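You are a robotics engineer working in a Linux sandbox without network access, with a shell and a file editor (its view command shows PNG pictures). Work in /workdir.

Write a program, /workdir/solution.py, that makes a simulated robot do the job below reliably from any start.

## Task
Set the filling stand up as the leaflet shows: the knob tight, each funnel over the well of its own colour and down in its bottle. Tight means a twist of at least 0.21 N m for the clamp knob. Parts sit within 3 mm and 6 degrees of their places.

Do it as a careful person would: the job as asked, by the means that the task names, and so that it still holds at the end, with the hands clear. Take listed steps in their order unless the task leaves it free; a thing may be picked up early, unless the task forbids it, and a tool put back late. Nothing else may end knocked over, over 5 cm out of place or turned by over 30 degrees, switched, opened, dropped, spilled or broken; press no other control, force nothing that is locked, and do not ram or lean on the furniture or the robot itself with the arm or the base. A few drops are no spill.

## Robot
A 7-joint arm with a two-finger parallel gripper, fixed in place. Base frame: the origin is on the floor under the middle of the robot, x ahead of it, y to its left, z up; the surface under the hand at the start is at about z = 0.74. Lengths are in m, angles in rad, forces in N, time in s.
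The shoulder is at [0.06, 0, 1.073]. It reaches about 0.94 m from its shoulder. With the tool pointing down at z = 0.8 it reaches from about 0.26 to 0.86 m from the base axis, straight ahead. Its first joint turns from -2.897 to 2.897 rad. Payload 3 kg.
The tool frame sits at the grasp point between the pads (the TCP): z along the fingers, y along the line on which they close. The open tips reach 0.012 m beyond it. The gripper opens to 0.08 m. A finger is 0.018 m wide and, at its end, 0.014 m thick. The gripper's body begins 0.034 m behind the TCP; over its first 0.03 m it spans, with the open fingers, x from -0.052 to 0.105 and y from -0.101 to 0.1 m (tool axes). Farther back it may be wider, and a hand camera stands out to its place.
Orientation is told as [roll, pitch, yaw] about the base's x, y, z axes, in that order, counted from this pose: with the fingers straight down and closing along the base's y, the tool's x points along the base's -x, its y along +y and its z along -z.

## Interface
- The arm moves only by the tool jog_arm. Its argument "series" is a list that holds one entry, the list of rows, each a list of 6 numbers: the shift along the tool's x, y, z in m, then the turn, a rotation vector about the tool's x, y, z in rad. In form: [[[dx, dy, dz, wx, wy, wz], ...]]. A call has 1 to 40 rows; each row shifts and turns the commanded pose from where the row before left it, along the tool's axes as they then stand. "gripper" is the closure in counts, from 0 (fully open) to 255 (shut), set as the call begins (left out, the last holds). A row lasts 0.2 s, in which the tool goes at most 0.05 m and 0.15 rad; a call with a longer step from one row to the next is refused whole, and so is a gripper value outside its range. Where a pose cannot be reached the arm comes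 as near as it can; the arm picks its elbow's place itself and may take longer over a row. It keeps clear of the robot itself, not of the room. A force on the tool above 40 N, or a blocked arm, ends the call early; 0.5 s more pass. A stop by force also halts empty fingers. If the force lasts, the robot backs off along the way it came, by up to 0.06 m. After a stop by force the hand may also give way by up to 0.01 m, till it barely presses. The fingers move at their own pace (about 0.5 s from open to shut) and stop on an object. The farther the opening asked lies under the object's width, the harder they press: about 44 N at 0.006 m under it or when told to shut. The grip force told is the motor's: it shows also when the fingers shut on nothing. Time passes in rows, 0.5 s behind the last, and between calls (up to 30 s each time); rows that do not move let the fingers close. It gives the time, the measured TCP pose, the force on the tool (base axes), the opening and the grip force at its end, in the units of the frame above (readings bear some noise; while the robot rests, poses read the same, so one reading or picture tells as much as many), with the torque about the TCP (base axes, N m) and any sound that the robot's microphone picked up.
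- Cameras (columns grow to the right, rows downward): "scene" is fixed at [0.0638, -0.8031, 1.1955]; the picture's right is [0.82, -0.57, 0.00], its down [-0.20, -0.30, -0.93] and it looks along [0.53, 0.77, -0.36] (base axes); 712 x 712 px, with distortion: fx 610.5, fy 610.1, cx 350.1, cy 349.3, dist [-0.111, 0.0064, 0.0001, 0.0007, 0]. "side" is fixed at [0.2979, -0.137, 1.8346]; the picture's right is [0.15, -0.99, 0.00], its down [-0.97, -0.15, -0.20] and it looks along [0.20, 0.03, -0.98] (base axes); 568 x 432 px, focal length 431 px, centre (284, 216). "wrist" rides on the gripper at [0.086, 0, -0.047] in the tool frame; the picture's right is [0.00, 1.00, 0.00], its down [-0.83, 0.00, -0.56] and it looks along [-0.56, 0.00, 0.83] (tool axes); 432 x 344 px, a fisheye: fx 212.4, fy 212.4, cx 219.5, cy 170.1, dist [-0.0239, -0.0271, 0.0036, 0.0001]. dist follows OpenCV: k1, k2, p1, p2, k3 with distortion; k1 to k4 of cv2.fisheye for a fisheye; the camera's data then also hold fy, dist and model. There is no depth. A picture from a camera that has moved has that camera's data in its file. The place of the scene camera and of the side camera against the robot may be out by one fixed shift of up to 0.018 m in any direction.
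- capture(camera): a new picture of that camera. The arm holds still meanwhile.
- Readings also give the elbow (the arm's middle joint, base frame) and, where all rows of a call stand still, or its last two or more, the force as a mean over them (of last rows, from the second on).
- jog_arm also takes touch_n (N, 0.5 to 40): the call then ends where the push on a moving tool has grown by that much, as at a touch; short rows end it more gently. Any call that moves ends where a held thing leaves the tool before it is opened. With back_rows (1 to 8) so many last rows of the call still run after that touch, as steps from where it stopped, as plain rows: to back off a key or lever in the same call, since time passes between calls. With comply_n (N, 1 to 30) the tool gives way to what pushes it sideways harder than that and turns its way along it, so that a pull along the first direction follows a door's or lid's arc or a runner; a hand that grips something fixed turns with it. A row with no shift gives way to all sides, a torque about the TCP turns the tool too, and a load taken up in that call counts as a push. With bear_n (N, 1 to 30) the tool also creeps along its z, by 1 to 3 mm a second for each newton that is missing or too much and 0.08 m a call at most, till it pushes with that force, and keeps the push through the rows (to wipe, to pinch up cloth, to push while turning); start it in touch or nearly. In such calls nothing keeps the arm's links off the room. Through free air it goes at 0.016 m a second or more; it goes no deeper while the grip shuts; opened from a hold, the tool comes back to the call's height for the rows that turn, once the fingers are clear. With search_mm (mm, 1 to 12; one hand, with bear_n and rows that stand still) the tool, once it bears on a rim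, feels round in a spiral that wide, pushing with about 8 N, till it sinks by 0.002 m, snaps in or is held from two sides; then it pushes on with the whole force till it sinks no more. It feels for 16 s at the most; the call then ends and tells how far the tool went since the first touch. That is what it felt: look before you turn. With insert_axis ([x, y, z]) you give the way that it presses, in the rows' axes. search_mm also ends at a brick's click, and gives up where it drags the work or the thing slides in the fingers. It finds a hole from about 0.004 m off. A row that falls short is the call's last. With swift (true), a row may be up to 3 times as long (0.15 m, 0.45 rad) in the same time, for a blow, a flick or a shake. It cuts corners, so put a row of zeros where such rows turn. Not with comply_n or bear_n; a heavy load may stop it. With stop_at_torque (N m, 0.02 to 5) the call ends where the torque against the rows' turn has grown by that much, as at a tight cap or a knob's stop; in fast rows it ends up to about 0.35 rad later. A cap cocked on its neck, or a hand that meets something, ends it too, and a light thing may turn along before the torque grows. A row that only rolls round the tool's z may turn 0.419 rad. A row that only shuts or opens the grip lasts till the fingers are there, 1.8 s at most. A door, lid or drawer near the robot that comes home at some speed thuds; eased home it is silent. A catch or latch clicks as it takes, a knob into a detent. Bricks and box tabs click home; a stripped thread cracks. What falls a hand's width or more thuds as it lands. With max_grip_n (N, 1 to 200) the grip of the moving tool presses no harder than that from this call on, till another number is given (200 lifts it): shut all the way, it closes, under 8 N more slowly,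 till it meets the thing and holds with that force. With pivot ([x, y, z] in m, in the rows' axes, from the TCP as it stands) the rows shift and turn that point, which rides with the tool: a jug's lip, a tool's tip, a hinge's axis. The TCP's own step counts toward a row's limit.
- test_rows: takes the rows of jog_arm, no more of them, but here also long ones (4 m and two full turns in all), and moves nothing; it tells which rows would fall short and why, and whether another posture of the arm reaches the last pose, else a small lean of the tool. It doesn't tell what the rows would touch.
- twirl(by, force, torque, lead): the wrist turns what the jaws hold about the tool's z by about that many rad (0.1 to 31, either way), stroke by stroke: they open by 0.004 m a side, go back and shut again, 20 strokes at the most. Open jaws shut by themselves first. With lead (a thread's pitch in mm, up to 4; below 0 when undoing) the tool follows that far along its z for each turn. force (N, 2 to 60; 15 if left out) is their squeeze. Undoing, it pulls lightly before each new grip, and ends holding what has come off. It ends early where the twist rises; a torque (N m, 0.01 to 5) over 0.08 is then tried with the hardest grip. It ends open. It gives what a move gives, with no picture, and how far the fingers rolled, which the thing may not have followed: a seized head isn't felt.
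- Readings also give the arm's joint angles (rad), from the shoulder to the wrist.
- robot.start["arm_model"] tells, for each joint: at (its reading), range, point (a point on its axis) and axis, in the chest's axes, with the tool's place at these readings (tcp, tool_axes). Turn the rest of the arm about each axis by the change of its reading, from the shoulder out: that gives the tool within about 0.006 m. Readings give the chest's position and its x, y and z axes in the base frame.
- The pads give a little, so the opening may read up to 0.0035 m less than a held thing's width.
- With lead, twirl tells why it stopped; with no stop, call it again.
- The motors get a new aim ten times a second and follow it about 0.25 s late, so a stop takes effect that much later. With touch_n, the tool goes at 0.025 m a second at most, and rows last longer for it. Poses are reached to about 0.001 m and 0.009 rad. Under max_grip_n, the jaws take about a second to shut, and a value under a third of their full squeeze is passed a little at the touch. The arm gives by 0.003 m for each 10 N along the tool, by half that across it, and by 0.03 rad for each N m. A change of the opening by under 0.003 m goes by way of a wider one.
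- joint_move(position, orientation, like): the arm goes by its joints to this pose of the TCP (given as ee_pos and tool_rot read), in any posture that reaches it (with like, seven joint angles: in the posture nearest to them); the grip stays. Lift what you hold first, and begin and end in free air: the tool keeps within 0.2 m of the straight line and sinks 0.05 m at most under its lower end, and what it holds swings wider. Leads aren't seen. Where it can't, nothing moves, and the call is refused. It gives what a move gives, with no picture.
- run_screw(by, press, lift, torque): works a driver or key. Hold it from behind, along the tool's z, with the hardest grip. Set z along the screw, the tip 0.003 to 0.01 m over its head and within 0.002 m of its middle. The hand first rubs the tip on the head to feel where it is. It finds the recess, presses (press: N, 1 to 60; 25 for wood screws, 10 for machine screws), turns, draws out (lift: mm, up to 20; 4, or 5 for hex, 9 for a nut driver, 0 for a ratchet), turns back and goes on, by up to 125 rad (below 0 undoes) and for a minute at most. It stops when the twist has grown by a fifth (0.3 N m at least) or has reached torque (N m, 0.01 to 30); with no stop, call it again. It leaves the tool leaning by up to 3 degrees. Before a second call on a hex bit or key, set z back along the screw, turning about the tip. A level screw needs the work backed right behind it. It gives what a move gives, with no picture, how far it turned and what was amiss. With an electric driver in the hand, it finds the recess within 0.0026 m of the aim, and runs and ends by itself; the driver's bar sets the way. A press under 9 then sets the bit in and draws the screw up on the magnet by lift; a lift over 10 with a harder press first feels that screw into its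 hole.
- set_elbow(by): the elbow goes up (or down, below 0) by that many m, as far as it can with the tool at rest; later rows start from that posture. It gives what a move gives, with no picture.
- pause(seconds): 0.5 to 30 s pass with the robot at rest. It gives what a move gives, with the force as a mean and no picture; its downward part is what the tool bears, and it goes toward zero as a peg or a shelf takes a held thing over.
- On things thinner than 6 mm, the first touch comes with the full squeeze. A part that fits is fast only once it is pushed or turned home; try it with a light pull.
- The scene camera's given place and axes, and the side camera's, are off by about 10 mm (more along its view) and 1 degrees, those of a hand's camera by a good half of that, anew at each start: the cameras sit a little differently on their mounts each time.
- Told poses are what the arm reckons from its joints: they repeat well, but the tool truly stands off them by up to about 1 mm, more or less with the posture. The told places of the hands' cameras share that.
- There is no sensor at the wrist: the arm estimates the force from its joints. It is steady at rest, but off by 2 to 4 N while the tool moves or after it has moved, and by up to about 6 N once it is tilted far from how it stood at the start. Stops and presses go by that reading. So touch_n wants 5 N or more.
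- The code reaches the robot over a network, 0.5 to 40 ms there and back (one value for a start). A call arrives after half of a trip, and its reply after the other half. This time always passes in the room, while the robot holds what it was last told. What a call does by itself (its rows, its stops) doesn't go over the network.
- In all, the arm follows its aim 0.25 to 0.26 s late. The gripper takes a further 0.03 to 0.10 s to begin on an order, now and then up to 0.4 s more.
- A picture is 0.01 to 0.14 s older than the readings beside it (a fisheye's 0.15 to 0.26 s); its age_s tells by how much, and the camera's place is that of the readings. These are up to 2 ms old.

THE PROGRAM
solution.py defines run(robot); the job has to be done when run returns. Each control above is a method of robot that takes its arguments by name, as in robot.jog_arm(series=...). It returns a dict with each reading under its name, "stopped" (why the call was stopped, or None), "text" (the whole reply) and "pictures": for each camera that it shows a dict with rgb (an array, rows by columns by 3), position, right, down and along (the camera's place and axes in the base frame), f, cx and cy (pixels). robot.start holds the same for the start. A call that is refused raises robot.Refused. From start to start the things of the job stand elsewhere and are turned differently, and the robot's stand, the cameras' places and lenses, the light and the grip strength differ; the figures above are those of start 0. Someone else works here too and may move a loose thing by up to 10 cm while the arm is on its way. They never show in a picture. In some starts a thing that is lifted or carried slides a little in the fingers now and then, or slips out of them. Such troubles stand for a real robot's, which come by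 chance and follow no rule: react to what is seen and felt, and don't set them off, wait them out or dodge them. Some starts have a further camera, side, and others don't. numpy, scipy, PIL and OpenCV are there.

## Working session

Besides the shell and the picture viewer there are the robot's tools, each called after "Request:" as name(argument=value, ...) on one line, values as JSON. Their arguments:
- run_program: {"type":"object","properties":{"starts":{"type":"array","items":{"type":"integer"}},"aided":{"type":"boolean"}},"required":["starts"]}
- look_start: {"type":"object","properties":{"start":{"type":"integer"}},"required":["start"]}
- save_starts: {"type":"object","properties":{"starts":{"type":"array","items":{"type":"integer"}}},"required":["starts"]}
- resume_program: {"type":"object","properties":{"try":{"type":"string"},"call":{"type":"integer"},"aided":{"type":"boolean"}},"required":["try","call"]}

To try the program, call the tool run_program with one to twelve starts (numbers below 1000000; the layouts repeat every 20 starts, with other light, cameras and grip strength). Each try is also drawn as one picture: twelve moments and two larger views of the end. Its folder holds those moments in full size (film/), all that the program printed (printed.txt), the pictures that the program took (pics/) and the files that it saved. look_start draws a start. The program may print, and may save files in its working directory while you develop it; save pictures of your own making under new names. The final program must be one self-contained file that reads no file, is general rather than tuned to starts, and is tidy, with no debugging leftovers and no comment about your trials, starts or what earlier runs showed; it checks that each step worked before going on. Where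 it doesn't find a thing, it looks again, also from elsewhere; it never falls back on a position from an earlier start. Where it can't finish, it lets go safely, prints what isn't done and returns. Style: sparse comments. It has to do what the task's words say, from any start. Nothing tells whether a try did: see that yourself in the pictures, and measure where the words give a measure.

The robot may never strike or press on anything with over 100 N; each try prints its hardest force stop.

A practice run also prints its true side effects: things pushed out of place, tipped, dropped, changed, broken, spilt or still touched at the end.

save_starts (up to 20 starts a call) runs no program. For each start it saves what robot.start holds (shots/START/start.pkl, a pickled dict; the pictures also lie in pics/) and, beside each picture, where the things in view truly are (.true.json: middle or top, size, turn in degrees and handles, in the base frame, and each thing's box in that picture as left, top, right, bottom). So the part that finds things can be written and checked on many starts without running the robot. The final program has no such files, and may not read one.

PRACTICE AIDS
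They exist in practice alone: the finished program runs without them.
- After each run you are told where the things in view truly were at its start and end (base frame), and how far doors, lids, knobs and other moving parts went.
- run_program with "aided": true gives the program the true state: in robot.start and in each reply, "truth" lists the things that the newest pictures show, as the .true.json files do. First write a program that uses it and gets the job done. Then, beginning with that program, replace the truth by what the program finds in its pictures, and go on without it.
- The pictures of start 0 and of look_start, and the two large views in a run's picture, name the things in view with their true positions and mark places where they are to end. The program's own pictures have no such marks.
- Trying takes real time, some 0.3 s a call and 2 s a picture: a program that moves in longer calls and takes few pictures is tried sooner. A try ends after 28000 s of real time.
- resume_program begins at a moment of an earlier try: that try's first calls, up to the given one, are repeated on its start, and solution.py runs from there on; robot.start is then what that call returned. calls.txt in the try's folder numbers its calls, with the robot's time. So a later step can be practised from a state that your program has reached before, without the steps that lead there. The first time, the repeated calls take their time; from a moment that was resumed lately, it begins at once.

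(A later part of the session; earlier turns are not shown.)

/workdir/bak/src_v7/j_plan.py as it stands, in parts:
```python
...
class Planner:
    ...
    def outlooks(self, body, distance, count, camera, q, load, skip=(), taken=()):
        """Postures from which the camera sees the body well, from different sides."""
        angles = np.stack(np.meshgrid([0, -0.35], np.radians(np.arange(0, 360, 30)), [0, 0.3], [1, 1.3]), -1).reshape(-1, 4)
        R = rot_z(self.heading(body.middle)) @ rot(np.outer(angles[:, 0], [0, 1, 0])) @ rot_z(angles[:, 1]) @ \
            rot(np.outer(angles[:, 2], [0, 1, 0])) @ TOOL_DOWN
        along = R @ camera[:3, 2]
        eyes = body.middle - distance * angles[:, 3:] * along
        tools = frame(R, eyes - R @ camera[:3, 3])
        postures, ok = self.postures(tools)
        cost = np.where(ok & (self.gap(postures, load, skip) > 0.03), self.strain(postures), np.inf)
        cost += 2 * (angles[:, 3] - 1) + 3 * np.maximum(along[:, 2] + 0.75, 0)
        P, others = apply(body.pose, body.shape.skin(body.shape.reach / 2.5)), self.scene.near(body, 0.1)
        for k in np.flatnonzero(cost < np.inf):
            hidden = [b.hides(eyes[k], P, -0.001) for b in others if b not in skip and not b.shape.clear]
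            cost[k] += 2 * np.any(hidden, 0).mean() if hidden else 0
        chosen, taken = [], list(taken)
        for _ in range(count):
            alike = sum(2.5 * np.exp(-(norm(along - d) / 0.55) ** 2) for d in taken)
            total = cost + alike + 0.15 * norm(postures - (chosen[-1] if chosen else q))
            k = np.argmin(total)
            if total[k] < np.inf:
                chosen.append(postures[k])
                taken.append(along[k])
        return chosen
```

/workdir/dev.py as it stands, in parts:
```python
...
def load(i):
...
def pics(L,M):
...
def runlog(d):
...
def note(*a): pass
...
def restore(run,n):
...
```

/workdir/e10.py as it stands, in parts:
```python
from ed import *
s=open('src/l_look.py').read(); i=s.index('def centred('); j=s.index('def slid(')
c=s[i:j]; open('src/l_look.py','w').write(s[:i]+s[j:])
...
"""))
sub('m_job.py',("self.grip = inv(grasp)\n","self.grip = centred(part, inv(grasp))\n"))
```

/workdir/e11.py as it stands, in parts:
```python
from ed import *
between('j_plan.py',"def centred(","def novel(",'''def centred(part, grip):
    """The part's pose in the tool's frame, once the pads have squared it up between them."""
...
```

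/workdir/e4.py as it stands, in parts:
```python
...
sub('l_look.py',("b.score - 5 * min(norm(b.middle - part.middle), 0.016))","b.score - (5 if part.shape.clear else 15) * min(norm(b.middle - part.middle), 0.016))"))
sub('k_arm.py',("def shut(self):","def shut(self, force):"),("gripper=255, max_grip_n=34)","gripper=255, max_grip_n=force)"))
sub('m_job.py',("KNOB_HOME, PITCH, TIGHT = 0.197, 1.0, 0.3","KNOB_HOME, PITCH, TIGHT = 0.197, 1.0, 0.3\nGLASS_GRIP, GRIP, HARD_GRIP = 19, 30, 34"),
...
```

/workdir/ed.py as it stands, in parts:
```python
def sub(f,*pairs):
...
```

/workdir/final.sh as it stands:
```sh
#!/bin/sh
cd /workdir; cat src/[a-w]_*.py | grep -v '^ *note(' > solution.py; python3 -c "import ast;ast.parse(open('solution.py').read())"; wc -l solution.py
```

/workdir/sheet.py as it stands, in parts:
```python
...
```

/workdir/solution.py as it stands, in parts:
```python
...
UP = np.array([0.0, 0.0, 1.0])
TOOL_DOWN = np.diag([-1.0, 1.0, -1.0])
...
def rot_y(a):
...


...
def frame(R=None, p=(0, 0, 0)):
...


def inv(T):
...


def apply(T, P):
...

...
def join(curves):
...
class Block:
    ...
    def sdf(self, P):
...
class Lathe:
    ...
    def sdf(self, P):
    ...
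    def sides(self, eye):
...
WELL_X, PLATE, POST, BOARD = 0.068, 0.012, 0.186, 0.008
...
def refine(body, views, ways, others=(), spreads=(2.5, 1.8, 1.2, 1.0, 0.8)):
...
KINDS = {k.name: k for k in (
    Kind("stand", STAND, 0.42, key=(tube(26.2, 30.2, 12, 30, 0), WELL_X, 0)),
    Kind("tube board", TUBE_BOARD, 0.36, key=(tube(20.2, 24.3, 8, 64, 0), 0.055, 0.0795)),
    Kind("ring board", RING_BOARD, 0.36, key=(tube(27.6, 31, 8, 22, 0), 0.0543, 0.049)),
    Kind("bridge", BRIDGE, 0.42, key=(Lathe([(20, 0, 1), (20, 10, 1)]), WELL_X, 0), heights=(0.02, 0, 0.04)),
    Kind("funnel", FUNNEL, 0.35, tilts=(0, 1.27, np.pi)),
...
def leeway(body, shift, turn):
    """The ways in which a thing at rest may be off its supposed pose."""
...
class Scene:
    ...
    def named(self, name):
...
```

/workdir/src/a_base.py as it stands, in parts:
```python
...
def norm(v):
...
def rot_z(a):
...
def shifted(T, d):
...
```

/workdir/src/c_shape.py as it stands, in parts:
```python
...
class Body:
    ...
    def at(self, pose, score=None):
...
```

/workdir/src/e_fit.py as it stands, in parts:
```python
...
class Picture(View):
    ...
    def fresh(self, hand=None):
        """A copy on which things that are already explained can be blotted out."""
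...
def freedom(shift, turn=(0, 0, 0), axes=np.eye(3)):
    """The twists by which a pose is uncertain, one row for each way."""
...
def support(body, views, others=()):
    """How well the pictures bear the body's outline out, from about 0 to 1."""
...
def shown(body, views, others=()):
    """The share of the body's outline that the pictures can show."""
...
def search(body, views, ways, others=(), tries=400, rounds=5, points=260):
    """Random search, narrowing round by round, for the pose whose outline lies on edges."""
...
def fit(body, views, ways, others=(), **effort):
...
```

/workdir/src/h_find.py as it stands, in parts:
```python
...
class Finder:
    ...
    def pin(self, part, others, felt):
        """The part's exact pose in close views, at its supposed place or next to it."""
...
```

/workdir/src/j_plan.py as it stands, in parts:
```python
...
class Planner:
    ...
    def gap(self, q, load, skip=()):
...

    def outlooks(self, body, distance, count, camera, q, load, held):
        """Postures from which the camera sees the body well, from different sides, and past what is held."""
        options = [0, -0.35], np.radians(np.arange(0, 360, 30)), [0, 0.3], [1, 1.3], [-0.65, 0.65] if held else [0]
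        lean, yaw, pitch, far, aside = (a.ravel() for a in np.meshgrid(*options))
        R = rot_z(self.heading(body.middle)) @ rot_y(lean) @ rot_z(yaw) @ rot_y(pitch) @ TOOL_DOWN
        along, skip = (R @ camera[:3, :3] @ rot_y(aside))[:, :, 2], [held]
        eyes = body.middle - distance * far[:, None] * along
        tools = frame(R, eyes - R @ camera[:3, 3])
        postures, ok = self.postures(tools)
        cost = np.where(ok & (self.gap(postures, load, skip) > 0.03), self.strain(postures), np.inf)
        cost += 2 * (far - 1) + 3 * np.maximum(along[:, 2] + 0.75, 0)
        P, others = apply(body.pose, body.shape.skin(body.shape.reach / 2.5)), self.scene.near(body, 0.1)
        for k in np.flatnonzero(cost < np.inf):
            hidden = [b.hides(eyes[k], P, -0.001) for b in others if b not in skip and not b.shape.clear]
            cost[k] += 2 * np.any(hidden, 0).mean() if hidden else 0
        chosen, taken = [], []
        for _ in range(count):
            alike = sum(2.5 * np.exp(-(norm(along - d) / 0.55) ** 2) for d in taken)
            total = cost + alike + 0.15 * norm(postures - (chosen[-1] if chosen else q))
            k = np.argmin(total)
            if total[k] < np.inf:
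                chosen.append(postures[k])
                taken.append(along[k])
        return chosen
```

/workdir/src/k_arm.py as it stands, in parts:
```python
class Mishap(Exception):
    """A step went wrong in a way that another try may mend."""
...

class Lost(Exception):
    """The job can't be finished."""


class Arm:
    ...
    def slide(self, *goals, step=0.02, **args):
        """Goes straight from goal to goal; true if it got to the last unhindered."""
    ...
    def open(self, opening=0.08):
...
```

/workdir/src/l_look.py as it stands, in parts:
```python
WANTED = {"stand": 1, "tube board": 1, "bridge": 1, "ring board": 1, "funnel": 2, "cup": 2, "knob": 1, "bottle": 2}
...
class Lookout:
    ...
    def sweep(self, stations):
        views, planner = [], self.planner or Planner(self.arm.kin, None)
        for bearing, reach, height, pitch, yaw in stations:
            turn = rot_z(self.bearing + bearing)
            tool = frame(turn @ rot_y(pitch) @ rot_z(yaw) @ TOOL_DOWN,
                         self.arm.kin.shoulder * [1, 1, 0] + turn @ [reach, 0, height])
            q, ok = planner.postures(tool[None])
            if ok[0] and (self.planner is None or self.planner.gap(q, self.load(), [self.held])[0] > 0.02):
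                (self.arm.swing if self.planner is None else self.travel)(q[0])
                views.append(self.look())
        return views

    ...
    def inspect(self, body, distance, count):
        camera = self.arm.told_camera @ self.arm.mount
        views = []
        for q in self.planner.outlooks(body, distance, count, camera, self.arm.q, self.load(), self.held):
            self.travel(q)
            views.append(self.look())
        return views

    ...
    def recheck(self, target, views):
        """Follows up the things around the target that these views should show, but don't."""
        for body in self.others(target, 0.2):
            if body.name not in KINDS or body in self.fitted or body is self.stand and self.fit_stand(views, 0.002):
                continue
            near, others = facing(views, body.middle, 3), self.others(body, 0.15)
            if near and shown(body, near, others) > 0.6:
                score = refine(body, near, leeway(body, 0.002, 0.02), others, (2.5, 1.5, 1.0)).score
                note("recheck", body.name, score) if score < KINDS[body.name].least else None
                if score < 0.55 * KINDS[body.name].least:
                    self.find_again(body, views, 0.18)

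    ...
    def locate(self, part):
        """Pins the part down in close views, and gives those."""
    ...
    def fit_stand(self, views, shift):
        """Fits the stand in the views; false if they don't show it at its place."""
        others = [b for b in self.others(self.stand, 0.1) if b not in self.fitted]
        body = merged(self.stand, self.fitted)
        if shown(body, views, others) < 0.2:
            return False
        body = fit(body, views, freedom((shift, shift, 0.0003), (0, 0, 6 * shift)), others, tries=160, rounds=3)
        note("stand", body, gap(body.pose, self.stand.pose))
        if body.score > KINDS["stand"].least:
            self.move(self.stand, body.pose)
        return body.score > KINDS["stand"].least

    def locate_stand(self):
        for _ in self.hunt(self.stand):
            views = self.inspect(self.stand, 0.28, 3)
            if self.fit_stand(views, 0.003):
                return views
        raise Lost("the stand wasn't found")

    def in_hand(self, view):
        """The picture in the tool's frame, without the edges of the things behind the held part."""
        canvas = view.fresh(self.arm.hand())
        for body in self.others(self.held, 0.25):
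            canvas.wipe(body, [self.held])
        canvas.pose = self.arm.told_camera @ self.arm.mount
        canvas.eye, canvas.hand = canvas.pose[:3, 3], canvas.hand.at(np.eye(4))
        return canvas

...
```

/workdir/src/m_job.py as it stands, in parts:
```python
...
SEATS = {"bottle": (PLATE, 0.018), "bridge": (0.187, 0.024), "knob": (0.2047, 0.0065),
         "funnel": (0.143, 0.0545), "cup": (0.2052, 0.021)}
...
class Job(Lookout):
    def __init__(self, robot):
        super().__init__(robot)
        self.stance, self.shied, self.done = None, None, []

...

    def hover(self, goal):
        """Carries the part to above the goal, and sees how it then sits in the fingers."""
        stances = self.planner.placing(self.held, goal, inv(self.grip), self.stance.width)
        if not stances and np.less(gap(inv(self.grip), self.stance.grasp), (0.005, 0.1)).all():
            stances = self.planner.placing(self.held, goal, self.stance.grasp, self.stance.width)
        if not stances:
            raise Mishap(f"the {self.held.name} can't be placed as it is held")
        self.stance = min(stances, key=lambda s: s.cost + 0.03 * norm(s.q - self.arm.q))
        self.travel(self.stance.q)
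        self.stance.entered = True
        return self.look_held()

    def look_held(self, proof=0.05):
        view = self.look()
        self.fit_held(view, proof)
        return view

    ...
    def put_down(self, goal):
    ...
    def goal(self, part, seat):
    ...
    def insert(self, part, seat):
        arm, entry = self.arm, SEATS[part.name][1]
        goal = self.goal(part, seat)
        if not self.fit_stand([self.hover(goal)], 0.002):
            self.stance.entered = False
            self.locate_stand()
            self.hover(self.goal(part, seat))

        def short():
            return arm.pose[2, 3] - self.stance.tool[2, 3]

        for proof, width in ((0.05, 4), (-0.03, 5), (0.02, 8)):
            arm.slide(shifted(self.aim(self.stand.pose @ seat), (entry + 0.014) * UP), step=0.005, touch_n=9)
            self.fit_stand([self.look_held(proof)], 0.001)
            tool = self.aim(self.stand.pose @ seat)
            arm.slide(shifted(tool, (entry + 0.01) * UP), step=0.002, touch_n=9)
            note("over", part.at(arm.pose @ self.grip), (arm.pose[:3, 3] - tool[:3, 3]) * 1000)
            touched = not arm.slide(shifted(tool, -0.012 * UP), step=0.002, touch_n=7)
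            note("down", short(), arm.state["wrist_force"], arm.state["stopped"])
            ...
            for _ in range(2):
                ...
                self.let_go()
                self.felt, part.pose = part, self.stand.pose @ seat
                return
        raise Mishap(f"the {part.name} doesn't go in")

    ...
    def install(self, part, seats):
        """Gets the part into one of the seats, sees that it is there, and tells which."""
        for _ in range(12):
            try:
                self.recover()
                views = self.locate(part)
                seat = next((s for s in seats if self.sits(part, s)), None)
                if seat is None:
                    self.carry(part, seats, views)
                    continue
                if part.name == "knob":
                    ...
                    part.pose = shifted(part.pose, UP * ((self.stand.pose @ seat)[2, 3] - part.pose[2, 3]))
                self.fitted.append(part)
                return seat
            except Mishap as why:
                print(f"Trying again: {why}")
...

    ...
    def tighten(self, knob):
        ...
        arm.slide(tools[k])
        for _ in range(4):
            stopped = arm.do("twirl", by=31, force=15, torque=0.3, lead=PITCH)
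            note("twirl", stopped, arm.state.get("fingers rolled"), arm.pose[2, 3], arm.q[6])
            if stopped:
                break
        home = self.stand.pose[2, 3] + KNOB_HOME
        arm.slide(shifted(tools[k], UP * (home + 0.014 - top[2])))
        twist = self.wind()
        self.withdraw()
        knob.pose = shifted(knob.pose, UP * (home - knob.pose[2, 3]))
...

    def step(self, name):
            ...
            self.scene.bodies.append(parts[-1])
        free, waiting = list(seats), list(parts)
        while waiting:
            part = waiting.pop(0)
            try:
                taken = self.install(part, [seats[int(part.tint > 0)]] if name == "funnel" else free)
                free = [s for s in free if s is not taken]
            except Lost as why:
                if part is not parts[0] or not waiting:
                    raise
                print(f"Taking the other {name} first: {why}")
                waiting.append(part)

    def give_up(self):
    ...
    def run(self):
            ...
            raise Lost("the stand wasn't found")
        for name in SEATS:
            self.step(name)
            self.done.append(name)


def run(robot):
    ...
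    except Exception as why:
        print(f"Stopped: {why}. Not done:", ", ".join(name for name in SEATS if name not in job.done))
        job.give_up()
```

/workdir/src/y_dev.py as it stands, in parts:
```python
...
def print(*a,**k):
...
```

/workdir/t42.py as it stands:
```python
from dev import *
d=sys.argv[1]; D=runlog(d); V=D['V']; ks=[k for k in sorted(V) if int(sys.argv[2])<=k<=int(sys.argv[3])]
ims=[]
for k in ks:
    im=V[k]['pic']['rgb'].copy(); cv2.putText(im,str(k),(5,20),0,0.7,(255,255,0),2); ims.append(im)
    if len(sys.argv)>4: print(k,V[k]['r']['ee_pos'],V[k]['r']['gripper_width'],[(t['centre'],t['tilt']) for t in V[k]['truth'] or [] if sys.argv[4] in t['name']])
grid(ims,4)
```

View /workdir/v/a.png

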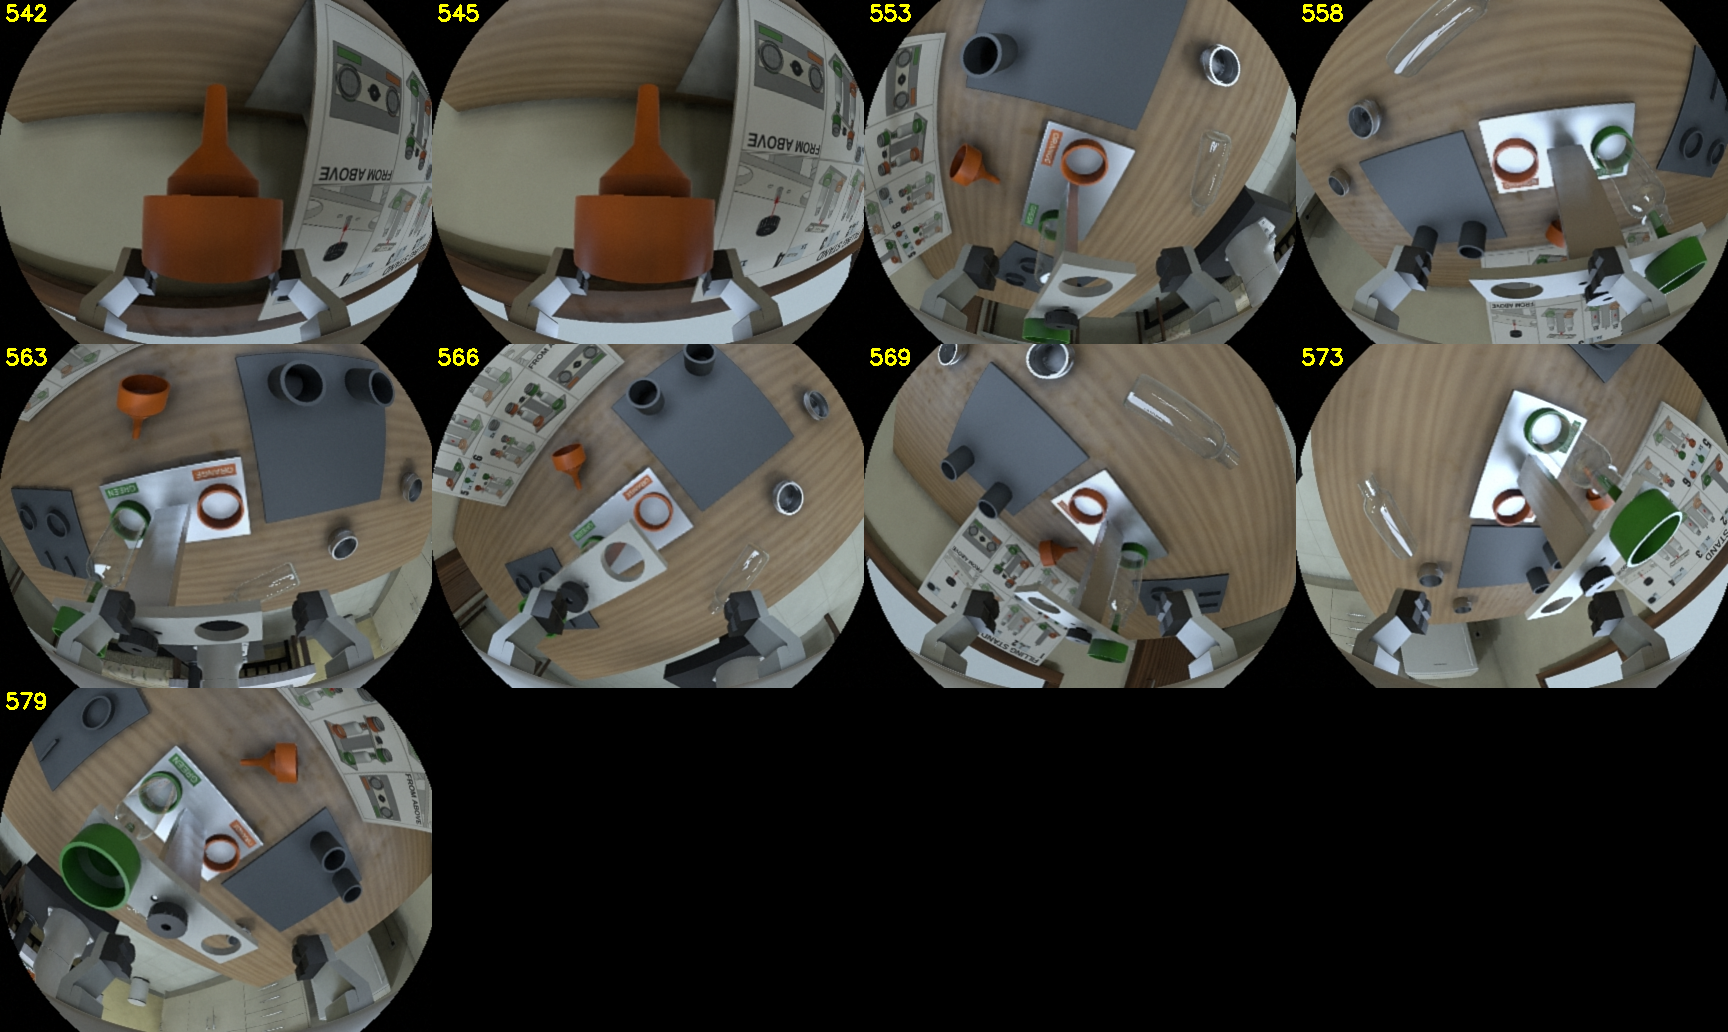

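```bash
cd /workdir && export OMP_NUM_THREADS=1 OPENBLAS_NUM_THREADS=1 && cat > t76.py <<'E'
import glob,re,pickle,numpy as np
tot={}
for d in sorted(glob.glob('runs/02[2-9]_*')+glob.glob('runs/030_*')):
    try: N=[l.rstrip() for l in open(d+'/notes.txt')]; L=pickle.load(open(d+'/log.pkl','rb'))['log']
    except Exception: continue
    carries=[]; cur=None; name=None; stand=None
    for l in N:
        w=l.split(); n=int(w[0])
        if w[1]=='stand' and 'at[' in l: stand=np.array(eval(re.search(r'at(\[.*?\])',l)[1]))
        if w[1]=='confirm': name=w[2]; cur=None
        if w[1]=='plan': plan=l.split('plan')[1]
        if w[1]=='width': cur=dict(name=name,n=n,sl=[],drop=None,plan=plan,prev=None); carries.append(cur)
        if cur and w[1]=='held':
            v=np.array(eval(re.search(r'(\[.*?\])',l)[1])); g=float(w[5])
            if g>0.05 and np.linalg.norm(v)>3.5:
                if cur['prev'] is not None and np.linalg.norm(v-cur['prev'])<2: cur['sl'].append((n-cur['n'],round(float(np.linalg.norm(v)),1))); cur['prev']=None
                else: cur['prev']=v
        if cur and 'has slipped' in l:
            r=L[n-1][2]; p=np.array(r['ee_pos']); cur['drop']=(n-cur['n'],L[n-2][0],'d %.2f z %.2f'%(np.linalg.norm((p-stand)[:2]) if stand is not None else -1,p[2]),'t %.0f'%(r['t']-L[cur['n']-1][2]['t']))
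    for c in carries:
        t=tot.setdefault(c['name'],[0,0,0]); t[0]+=1; t[1]+=bool(c['sl']); t[2]+=bool(c['drop'])
        if c['drop'] or (c['sl'] and c['name']!='bottle' and 'None' not in c['plan']): print(d[5:],c['name'],re.sub(', ',' ',c['plan'].split(None,2)[2])[:30],c['sl'],c['drop'] or '')
print(tot)
E
python3 t76.py
```

```text
022_start33 knob 2.587 [0.18 1.04 16.85] [(8, 3.9)] 
022_start35 funnel 36.24 [-0.32 0.16 68.46] [(8, 7.7)] 
022_start48 bottle 28.52 [-3.51 0.88 22.63] [] (16, 'jog_arm', 'd 0.46 z 0.80', 't 26')
022_start48 funnel 0 [0.0 0.0 67.0] [] (4, 'joint_move', 'd 0.40 z 0.91', 't 7')
023_start39 funnel 0 [0.0 0.0 67.0] [(18, 3.8)] 
023_start46 bridge 0 [0.0 0.0 5.0] [] (10, 'joint_move', 'd 0.00 z 1.00', 't 14')
023_start49 cup 0 [0.0 0.0 33.6] [(12, 7.4)] 
024_start55 cup 16.5 [-0.37 1.12 35.7] [(8, 12.1)] 
024_start60 funnel 15 [0.0 0.0 67.0] [(27, 5.0)] 
025_start65 bridge 8.538e-07 [0.0 0.0 5.0] [] (3, 'jog_arm', 'd 0.27 z 0.81', 't 5')
025_start66 funnel 15 [0.0 0.0 67.0] [(28, 3.7)] 
025_start66 cup 18.41 [-0.0 0.0 38.0] [] (3, 'jog_arm', 'd 0.18 z 0.83', 't 5')
025_start69 bridge 8.538e-07 [0.0 0.0 5.0] [(12, 4.0)] 
025_start69 cup 0 [0.0 0.0 33.6] [] (2, 'jog_arm', 'd 0.43 z 0.79', 't 4')
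025_start71 bridge 8.538e-07 [0.0 0.0 5.0] [] (7, 'joint_move', 'd 0.02 z 1.00', 't 12')
025_start71 funnel 15 [0.0 0.0 74.2] [(12, 4.1)] 
025_start71 cup 1.708e-06 [0.0 0.0 33.6] [(13, 6.9)] (16, 'joint_move', 'd 0.06 z 1.03', 't 22')
025_start75 bridge 8.538e-07 [0.0 0.0 5.0] [(16, 4.0)] 
025_start75 knob 15 [0.0 0.0 23.0] [(14, 4.3)] 
025_start75 cup 16.5 [-0.37 1.12 35.7] [] (3, 'jog_arm', 'd 0.25 z 0.88', 't 8')
026_start82 bottle 25.88 [0.02 0.03 150.46] [] (3, 'jog_arm', 'd 0.26 z 1.00', 't 8')
026_start82 bottle 25.88 [0.02 0.03 150.46] [] (8, 'jog_arm', 'd 0.30 z 1.14', 't 13')
026_start82 cup 0 [0.0 0.0 33.6] [] (3, 'jog_arm', 'd 0.25 z 0.84', 't 6')
026_start82 cup 0 [0.0 0.0 33.6] [(43, 8.4)] 
026_start82 cup 0 [0.0 0.0 33.6] [(17, 3.7), (42, 8.2)] 
026_start82 cup 7.268 [0.0 0.0 33.6] [(27, 4.2)] 
027_start101 bottle 19.23 [-2.09 -0.2 60.46] [] (14, 'jog_arm', 'd 0.56 z 0.79', 't 24')
027_start101 bridge 1.207e-06 [0.0 0.0 5.0] [] (11, 'joint_move', 'd 0.00 z 1.00', 't 16')
027_start101 bridge 8.997 [-39.7 0.0 5.83] [] (79, 'joint_move', 'd 0.34 z 1.08', 't 103')
027_start101 funnel 29.4 [-6.53 1.87 60.91] [(36, 6.2)] 
027_start101 cup 88.53 [-4.93 0.3 33.88] [(42, 15.9)] 
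027_start105 cup 30.62 [-0.03 -0.03 -0.93] [] (7, 'joint_move', 'd 0.41 z 0.89', 't 14')
027_start106 funnel 15 [0.0 0.0 67.0] [] (3, 'jog_arm', 'd 0.33 z 0.89', 't 6')
027_start106 cup 23.22 [-0.0 0.0 38.0] [] (3, 'jog_arm', 'd 0.19 z 0.86', 't 7')
028_start115 bottle 5.831 [-1.35 -1.39 150.88] [] (13, 'pause', 'd 0.07 z 0.97', 't 19')
028_start115 knob 15 [0.0 0.0 23.0] [(14, 3.9)] 
028_start118 knob 15 [0.0 0.0 16.4] [] (3, 'jog_arm', 'd 0.26 z 0.83', 't 6')
028_start139 bridge 8.538e-07 [0.0 0.0 5.0] [] (6, 'jog_arm', 'd 0.25 z 0.89', 't 10')
029_start179 knob 6.606 [-0.5 -0.19 17.94] [] (2, 'jog_arm', 'd 0.17 z 0.78', 't 4')
029_start179 cup 0 [0.0 0.0 33.6] [] (7, 'joint_move', 'd 0.13 z 1.00', 't 11')
029_start199 bridge 8.538e-07 [0.0 0.0 5.0] [] (3, 'jog_arm', 'd 0.25 z 0.86', 't 7')
029_start199 cup 2.893 [0.0 0.0 35.8] [] (3, 'jog_arm', 'd 0.44 z 0.88', 't 7')
029_start199 cup 0 [0.0 0.0 33.6] [(8, 4.5), (19, 5.5)] 
030_start141 knob 0 [0.0 0.0 16.4] [(8, 3.7)] 
030_start141 funnel 29.38 [-6.54 1.85 60.91] [(39, 3.9)] 
030_start152 funnel 0 [0.0 0.0 74.2] [] (3, 'jog_arm', 'd 0.24 z 0.88', 't 6')
030_start152 funnel 45 [0.0 0.0 77.8] [(8, 10.7)] (11, 'joint_move', 'd 0.07 z 1.07', 't 17')
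{'bottle': [206, 29, 5], 'bridge': [95, 2, 7], 'knob': [88, 4, 2], 'funnel': [167, 11, 4], 'cup': [178, 9, 9]}
```

```bash
cd /workdir && export OMP_NUM_THREADS=1 OPENBLAS_NUM_THREADS=1 && python3 t42.py 030_start123 200 242; python3 replay.py 030_start123 217 | tail -1
```

```text
halt Halt()
```

View /workdir/v/a.png

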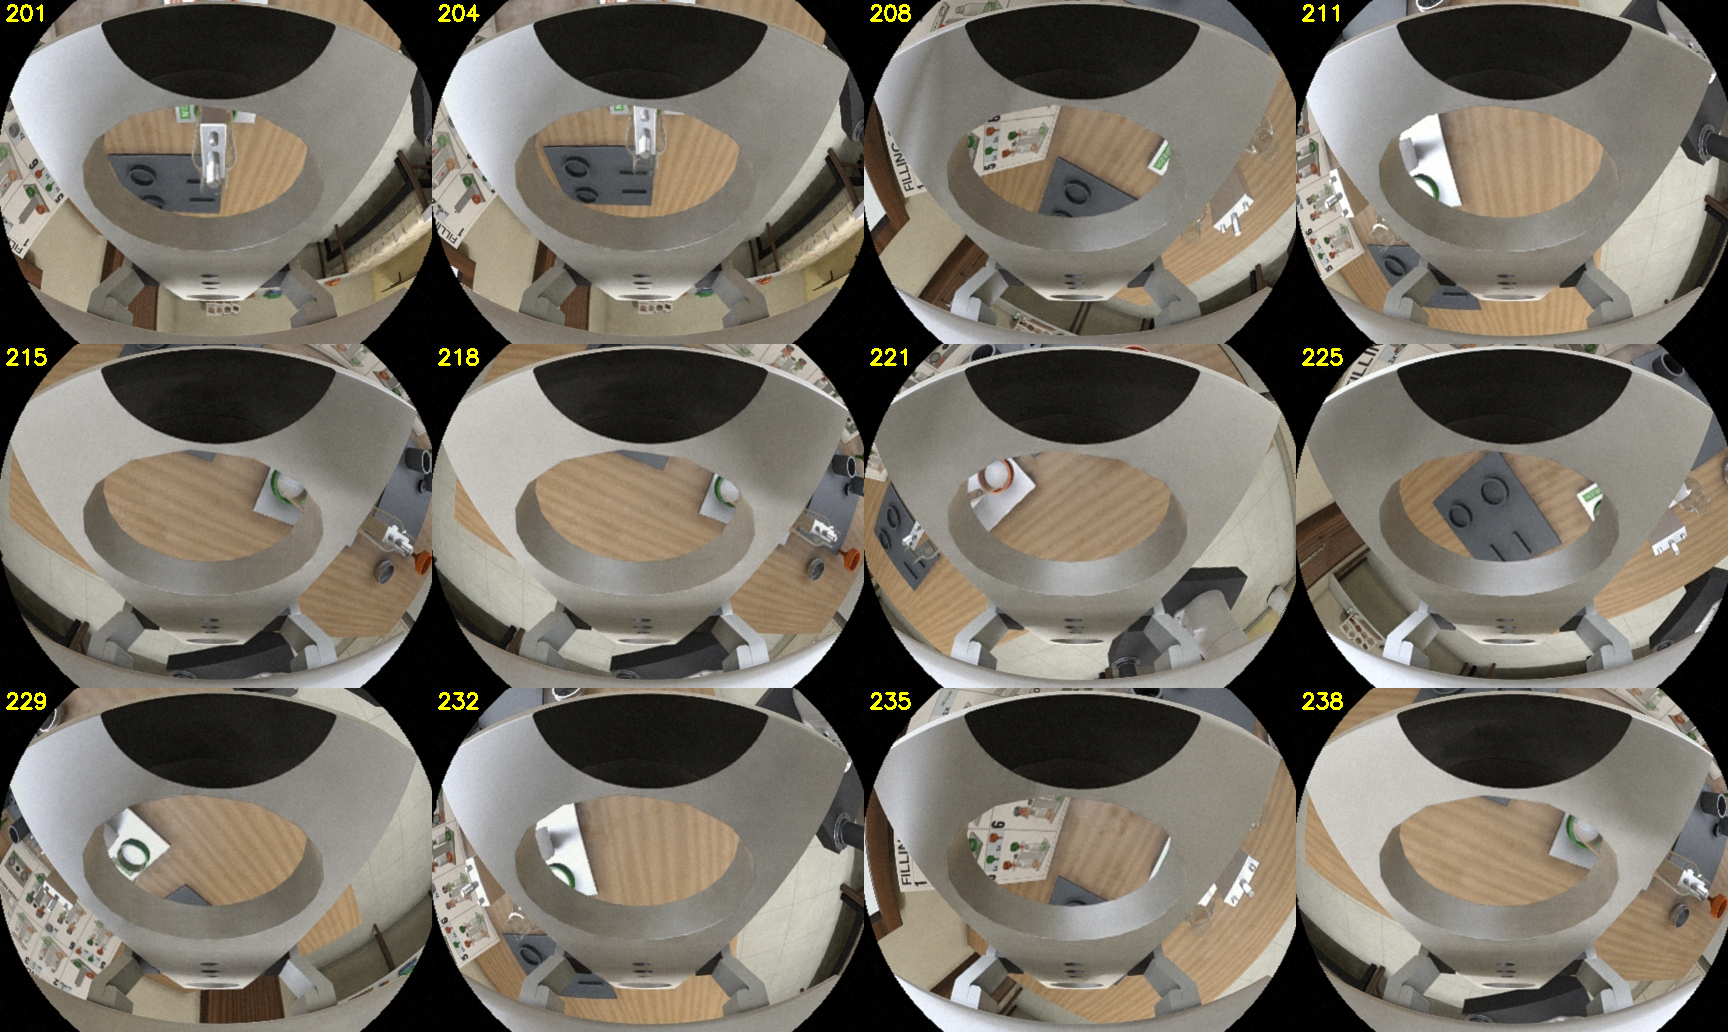

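```bash
cd /workdir && export OMP_NUM_THREADS=1 OPENBLAS_NUM_THREADS=1 && cat runs/02[4-9]_*/notes.txt runs/030_*/notes.txt | awk '$2=="stand"{print $4}' | sort -n | awk '{a[NR]=$1}END{print NR; for(i=1;i<=14;i++)printf "%s ",a[i]; print a[int(NR*0.05)],a[int(NR/2)]}'; grep -H " stand stand 0.[0-3]" runs/02[4-9]_*/notes.txt runs/030_*/notes.txt | cut -c1-120 | head; python3 replay.py 030_start152 549 | tail -1; cat > t77.py <<'E'
from dev import *
run='030_start152'; job=restore(run,549); D=runlog(run); V=D['V']; job.held=None
B=[b for b in job.fitted if b.shape.clear]
for ks in ((504,509,514),(553,558,563),(566,569,573,579),(621,625,630),(670,674,679),(766,770,775)):
    ks=[min(V,key=lambda j:abs(j-k)) for k in ks]
    views=[v.fresh() for v in pics([V[k] for k in ks],job.arm.mount)]
    out=[]
    for b in B:
        others=job.others(b,0.12)
        p=Finder(views,table=job.scene.table).pin(b,others,True)
        out.append('%.2f sup %.2f off %.0f shown %.2f'%(p.score,support(b,views,others),1000*norm(p.middle-b.middle),shown(b,views,others)))
    print(ks,out)
rng=np.random.default_rng(0)
for k in (132,205,256,315,492,613):
    k=min(V,key=lambda j:abs(j-k)); views=pics([V[k]],job.arm.mount); s=[]
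    for d in (0,0.01,0.02,0.03,0.05,0.068,0.1):
        b=job.stand.at(shifted(job.stand.pose,d*rot_z(rng.uniform(0,6.3))[:,0]))
        s.append(round(fit(b,views,freedom((0.002,0.002,0.0003),(0,0,0.012)),(),tries=160,rounds=3).score,2))
    print(k,np.array(s))
E
python3 t77.py
```

```text
2021
0.40 0.43 0.43 0.44 0.44 0.44 0.45 0.45 0.45 0.46 0.46 0.46 0.46 0.46 0.61 0.71
halt Halt()
[506, 510, 514] ['0.23 sup 0.20 off 3 shown 0.40', '0.00 sup 0.23 off 2 shown 0.31']
[553, 558, 563] ['0.36 sup 0.29 off 2 shown 0.56', '0.00 sup -0.00 off 2 shown 0.54']
[566, 569, 573, 579] ['0.27 sup 0.24 off 3 shown 0.51', '0.08 sup 0.02 off 50 shown 0.46']
[623, 623, 630] ['0.13 sup 0.00 off 32 shown 0.00', '0.09 sup -0.03 off 41 shown 0.16']
[672, 675, 679] ['0.12 sup 0.32 off 2 shown 0.19', '0.00 sup -0.02 off 8 shown 0.33']
[768, 768, 775] ['0.07 sup 0.20 off 54 shown 0.12', '0.06 sup 0.05 off 39 shown 0.11']
132 [ 0.4   0.4   0.15  0.11  0.14  0.08 -0.02]
205 [ 0.71  0.68  0.15 -0.    0.14  0.03  0.1 ]
256 [0.62 0.54 0.15 0.08 0.05 0.01 0.05]
315 [0.59 0.59 0.13 0.05 0.05 0.01 0.09]
492 [0.14 0.1  0.09 0.06 0.06 0.08 0.05]
613 [-0.04 -0.09 -0.02  0.02  0.08 -0.02  0.01]
```

```bash
cd /workdir && export OMP_NUM_THREADS=1 OPENBLAS_NUM_THREADS=1 && cat > e12.py <<'E'
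from ed import *
sub('j_plan.py',
('''    def outlooks(self, body, distance, count, camera, q, load, held):
        """Postures from which the camera sees the body well, from different sides, and past what is held."""
        options = [0, -0.35], np.radians(np.arange(0, 360, 30)), [0, 0.3], [1, 1.3], [-0.65, 0.65] if held else [0]
        lean, yaw, pitch, far, aside = (a.ravel() for a in np.meshgrid(*options))
''','''    def outlooks(self, body, distance, count, camera, q, load):
        """Postures from which the camera sees the body well, from different sides."""
        options = [0, -0.35], np.radians(np.arange(0, 360, 30)), [0, 0.3], [1, 1.3]
        lean, yaw, pitch, far = (a.ravel() for a in np.meshgrid(*options))
'''),
("        along, skip = (R @ camera[:3, :3] @ rot_y(aside))[:, :, 2], [held]\n","        along = R @ camera[:3, 2]\n"),
("self.gap(postures, load, skip) > 0.03","self.gap(postures, load) > 0.03"),
("for b in others if b not in skip and not b.shape.clear]","for b in others if not b.shape.clear]"))
sub('k_arm.py',
('''class Lost(Exception):''','''class Setback(Exception):
    """An earlier step has come undone."""


class Lost(Exception):'''))
sub('l_look.py',
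("self.planner.gap(q, self.load(), [self.held])[0] > 0.02","self.planner.gap(q, self.load())[0] > 0.02"),
("self.arm.q, self.load(), self.held):","self.arm.q, self.load()):"),
("""            if body.name not in KINDS or body in self.fitted or body is self.stand and self.fit_stand(views, 0.002):
                continue
""","""            if body.name not in KINDS or body in self.fitted:
                continue
            if body is self.stand and self.fit_stand(views, 0.002) > KINDS["stand"].least:
                continue
"""),
('''        """Fits the stand in the views; false if they don't show it at its place."""
''','''        """Fits the stand in the views and gives its score there, or NaN if it is all but hidden."""
'''),
("""        if shown(body, views, others) < 0.2:
            return False
""","""        if shown(body, views, others) < 0.2:
            return np.nan
"""),
("""        return body.score > KINDS["stand"].least
""","""        return body.score
"""),
("""            if self.fit_stand(views, 0.003):
""","""            if self.fit_stand(views, 0.003) > KINDS["stand"].least:
"""),
('''    def in_hand(self, view):''','''    def look_over(self):
        """Sees that the stand is still at its place, and that no bottle has been knocked out of its well."""
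        views = [v.fresh() for v in self.locate_stand()]
        for bottle in [b for b in self.fitted if b.shape.clear]:
            others = self.others(bottle, 0.12)
            score = refine(bottle, views, leeway(bottle, 0.001, 0), others, (1.5, 1.0, 0.8)).score
            note("over", bottle, score, shown(bottle, views, others))
            if score < 0.11 and shown(bottle, views, others) > 0.25:
                self.fitted.remove(bottle)
                self.felt = bottle
                raise Setback("a bottle no longer shows in its well")

    def in_hand(self, view):'''))
sub('m_job.py',
("self.stance, self.shied, self.done = None, None, []","self.stance, self.shied, self.unsettled = None, None, False"),
('''    def hover(self, goal):''','''    def secure(self):
        """Whether the pads would still have hold of the part after a further small slide."""
        pad = np.stack(np.meshgrid(np.linspace(-0.008, 0.008, 5), [0], np.linspace(-0.008, 0.011, 11)), -1)
        pad = apply(self.arm.pose, pad.reshape(-1, 3) + [0, self.arm.opening / 2, 0])
        return self.held.sdf(pad + 0.006 * UP).min() < 0.001

    def hover(self, goal):'''),
("""        goal = self.goal(part, seat)
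        if not self.fit_stand([self.hover(goal)], 0.002):
            self.stance.entered = False
            self.locate_stand()
            self.hover(self.goal(part, seat))
""","""        self.unsettled = True
        if self.fit_stand([self.hover(self.goal(part, seat))], 0.002) < 0.28:
            self.stance.entered = False
            raise Mishap("the stand seems to have moved")
"""),
("""                self.felt, part.pose = part, self.stand.pose @ seat
""","""                self.unsettled, self.felt, part.pose = False, part, self.stand.pose @ seat
"""),
("""        self.look_held()
        if goal in goals:
            self.insert(part, seats[goals.index(goal)])
        else:
            self.put_down(goal)
""","""        gripped = self.grip
        self.look_held()
        if goal not in goals:
            self.put_down(goal)
        elif gap(gripped, self.grip)[0] < 0.003 or self.secure():
            self.insert(part, seats[goals.index(goal)])
        else:
            raise Mishap(f"the {part.name} has slid to the edge of the pads")
"""),
('''"""Gets the part into one of the seats, sees that it is there, and tells which."""''','''"""Gets the part into one of the seats, and sees that it is there."""'''),
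("""                views = self.locate(part)
                seat = next(""","""                views = self.locate(part)
                if self.unsettled:
                    self.unsettled = False
                    self.look_over()
                seat = next("""),
("""                self.fitted.append(part)
                return seat
""","""                self.fitted.append(part)
                return
"""),
("""        free, waiting = list(seats), list(parts)
        while waiting:
            part = waiting.pop(0)
            try:
                taken = self.install(part, [seats[int(part.tint > 0)]] if name == "funnel" else free)
                free = [s for s in free if s is not taken]
            except Lost as why:
                if part is not parts[0] or not waiting:
                    raise
                print(f"Taking the other {name} first: {why}")
                waiting.append(part)
""","""        waiting = [p for p in parts if p not in self.fitted]
        while waiting:
            part = waiting.pop(0)
            taken = [inv(self.stand.pose) @ p.pose for p in parts if p in self.fitted]
            free = [s for s in seats if all(gap(s, t)[0] > WELL_X for t in taken)]
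            try:
                self.install(part, [seats[int(part.tint > 0)]] if name == "funnel" else free)
            except Lost as why:
                if part is not parts[0] or not waiting:
                    raise
                print(f"Taking the other {name} first: {why}")
                waiting.append(part)

    def undone(self):
        return [name for name in SEATS if sum(p.name == name for p in self.fitted) < WANTED[name]]
"""),
("""        for name in SEATS:
            self.step(name)
            self.done.append(name)
""","""        for _ in range(4):
            try:
                for name in self.undone():
                    self.step(name)
                return
            except Setback as why:
                print(f"Going back: {why}")
        raise Lost("the bottles don't stay in their wells")
"""),
("""        print(f"Stopped: {why}. Not done:", ", ".join(name for name in SEATS if name not in job.done))
""","""        print(f"Stopped: {why}. Not done:", ", ".join(job.undone()))
"""))
E
python3 e12.py && ./final.sh && python3 lint.py && awk 'length>120{print FNR": "length}' solution.py; cat > t78.py <<'E'
from dev import *
import re
# bottle scores in views of the stand, from logged runs: (run, call of state, picture numbers)
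for run,n,ks in (('030_start152',549,(553,558,563)),('030_start152',549,(566,569,573,579)),('030_start152',549,(506,510,514))):
    job=restore(run,n); D=runlog(run); V=D['V']; job.held=None
    views=[v.fresh() for v in pics([V[k] for k in ks],job.arm.mount)]
    for b in [b for b in job.fitted if b.shape.clear]:
        o=job.others(b,0.12); print(run,ks,round(refine(b,views,leeway(b,0.001,0),o,(1.5,1.0,0.8)).score,2),round(shown(b,views,o),2))
job=restore('030_start152',549)
for name,h,lean in (('funnel',67,0),('funnel',77.8,45),('cup',33.6,0),('knob',16.5,0),('knob',23,15),('bridge',5,0),('bottle',150,0)):
    part=job.scene.named(name)[0]; job.held=part; row=[]
    w=dict(funnel=0.0555,cup=0.053,knob=0.030,bridge=0.051,bottle=0.0245)[name]
    tool=frame(rot_y(np.radians(lean))@TOOL_DOWN,(0.5,0,1+h/1000))
    job.arm.state=dict(job.arm.state,ee_pos=tool[:3,3],tool_rot=Rotation.from_matrix(tool[:3,:3]@TOOL_DOWN).as_euler('xyz'),gripper_width=w)
    for s in range(0,22,2):
        part.pose=frame(None,(0.5,0,1-s/1000)); row.append(int(job.secure()))
    print(name,h,lean,row)
E
python3 t78.py
```

```text
2121 solution.py
unused top run
unused arg edges eye
undefined []
blank runs 0 comments 6
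030_start152 (553, 558, 563) 0.33 0.56
030_start152 (553, 558, 563) 0.01 0.54
030_start152 (566, 569, 573, 579) 0.28 0.51
030_start152 (566, 569, 573, 579) 0.01 0.46
030_start152 (506, 510, 514) 0.21 0.4
030_start152 (506, 510, 514) 0.31 0.31
funnel 67 0 [1, 1, 1, 1, 1, 1, 1, 1, 1, 1, 0]
funnel 77.8 45 [1, 1, 1, 1, 1, 1, 0, 0, 0, 0, 0]
cup 33.6 0 [1, 1, 1, 0, 0, 0, 0, 0, 0, 0, 0]
knob 16.5 0 [1, 1, 1, 1, 0, 0, 0, 0, 0, 0, 0]
knob 23 15 [1, 1, 0, 0, 0, 0, 0, 0, 0, 0, 0]
bridge 5 0 [1, 1, 1, 1, 1, 1, 0, 0, 0, 0, 0]
bottle 150 0 [1, 1, 1, 1, 1, 0, 0, 0, 0, 0, 0]
```

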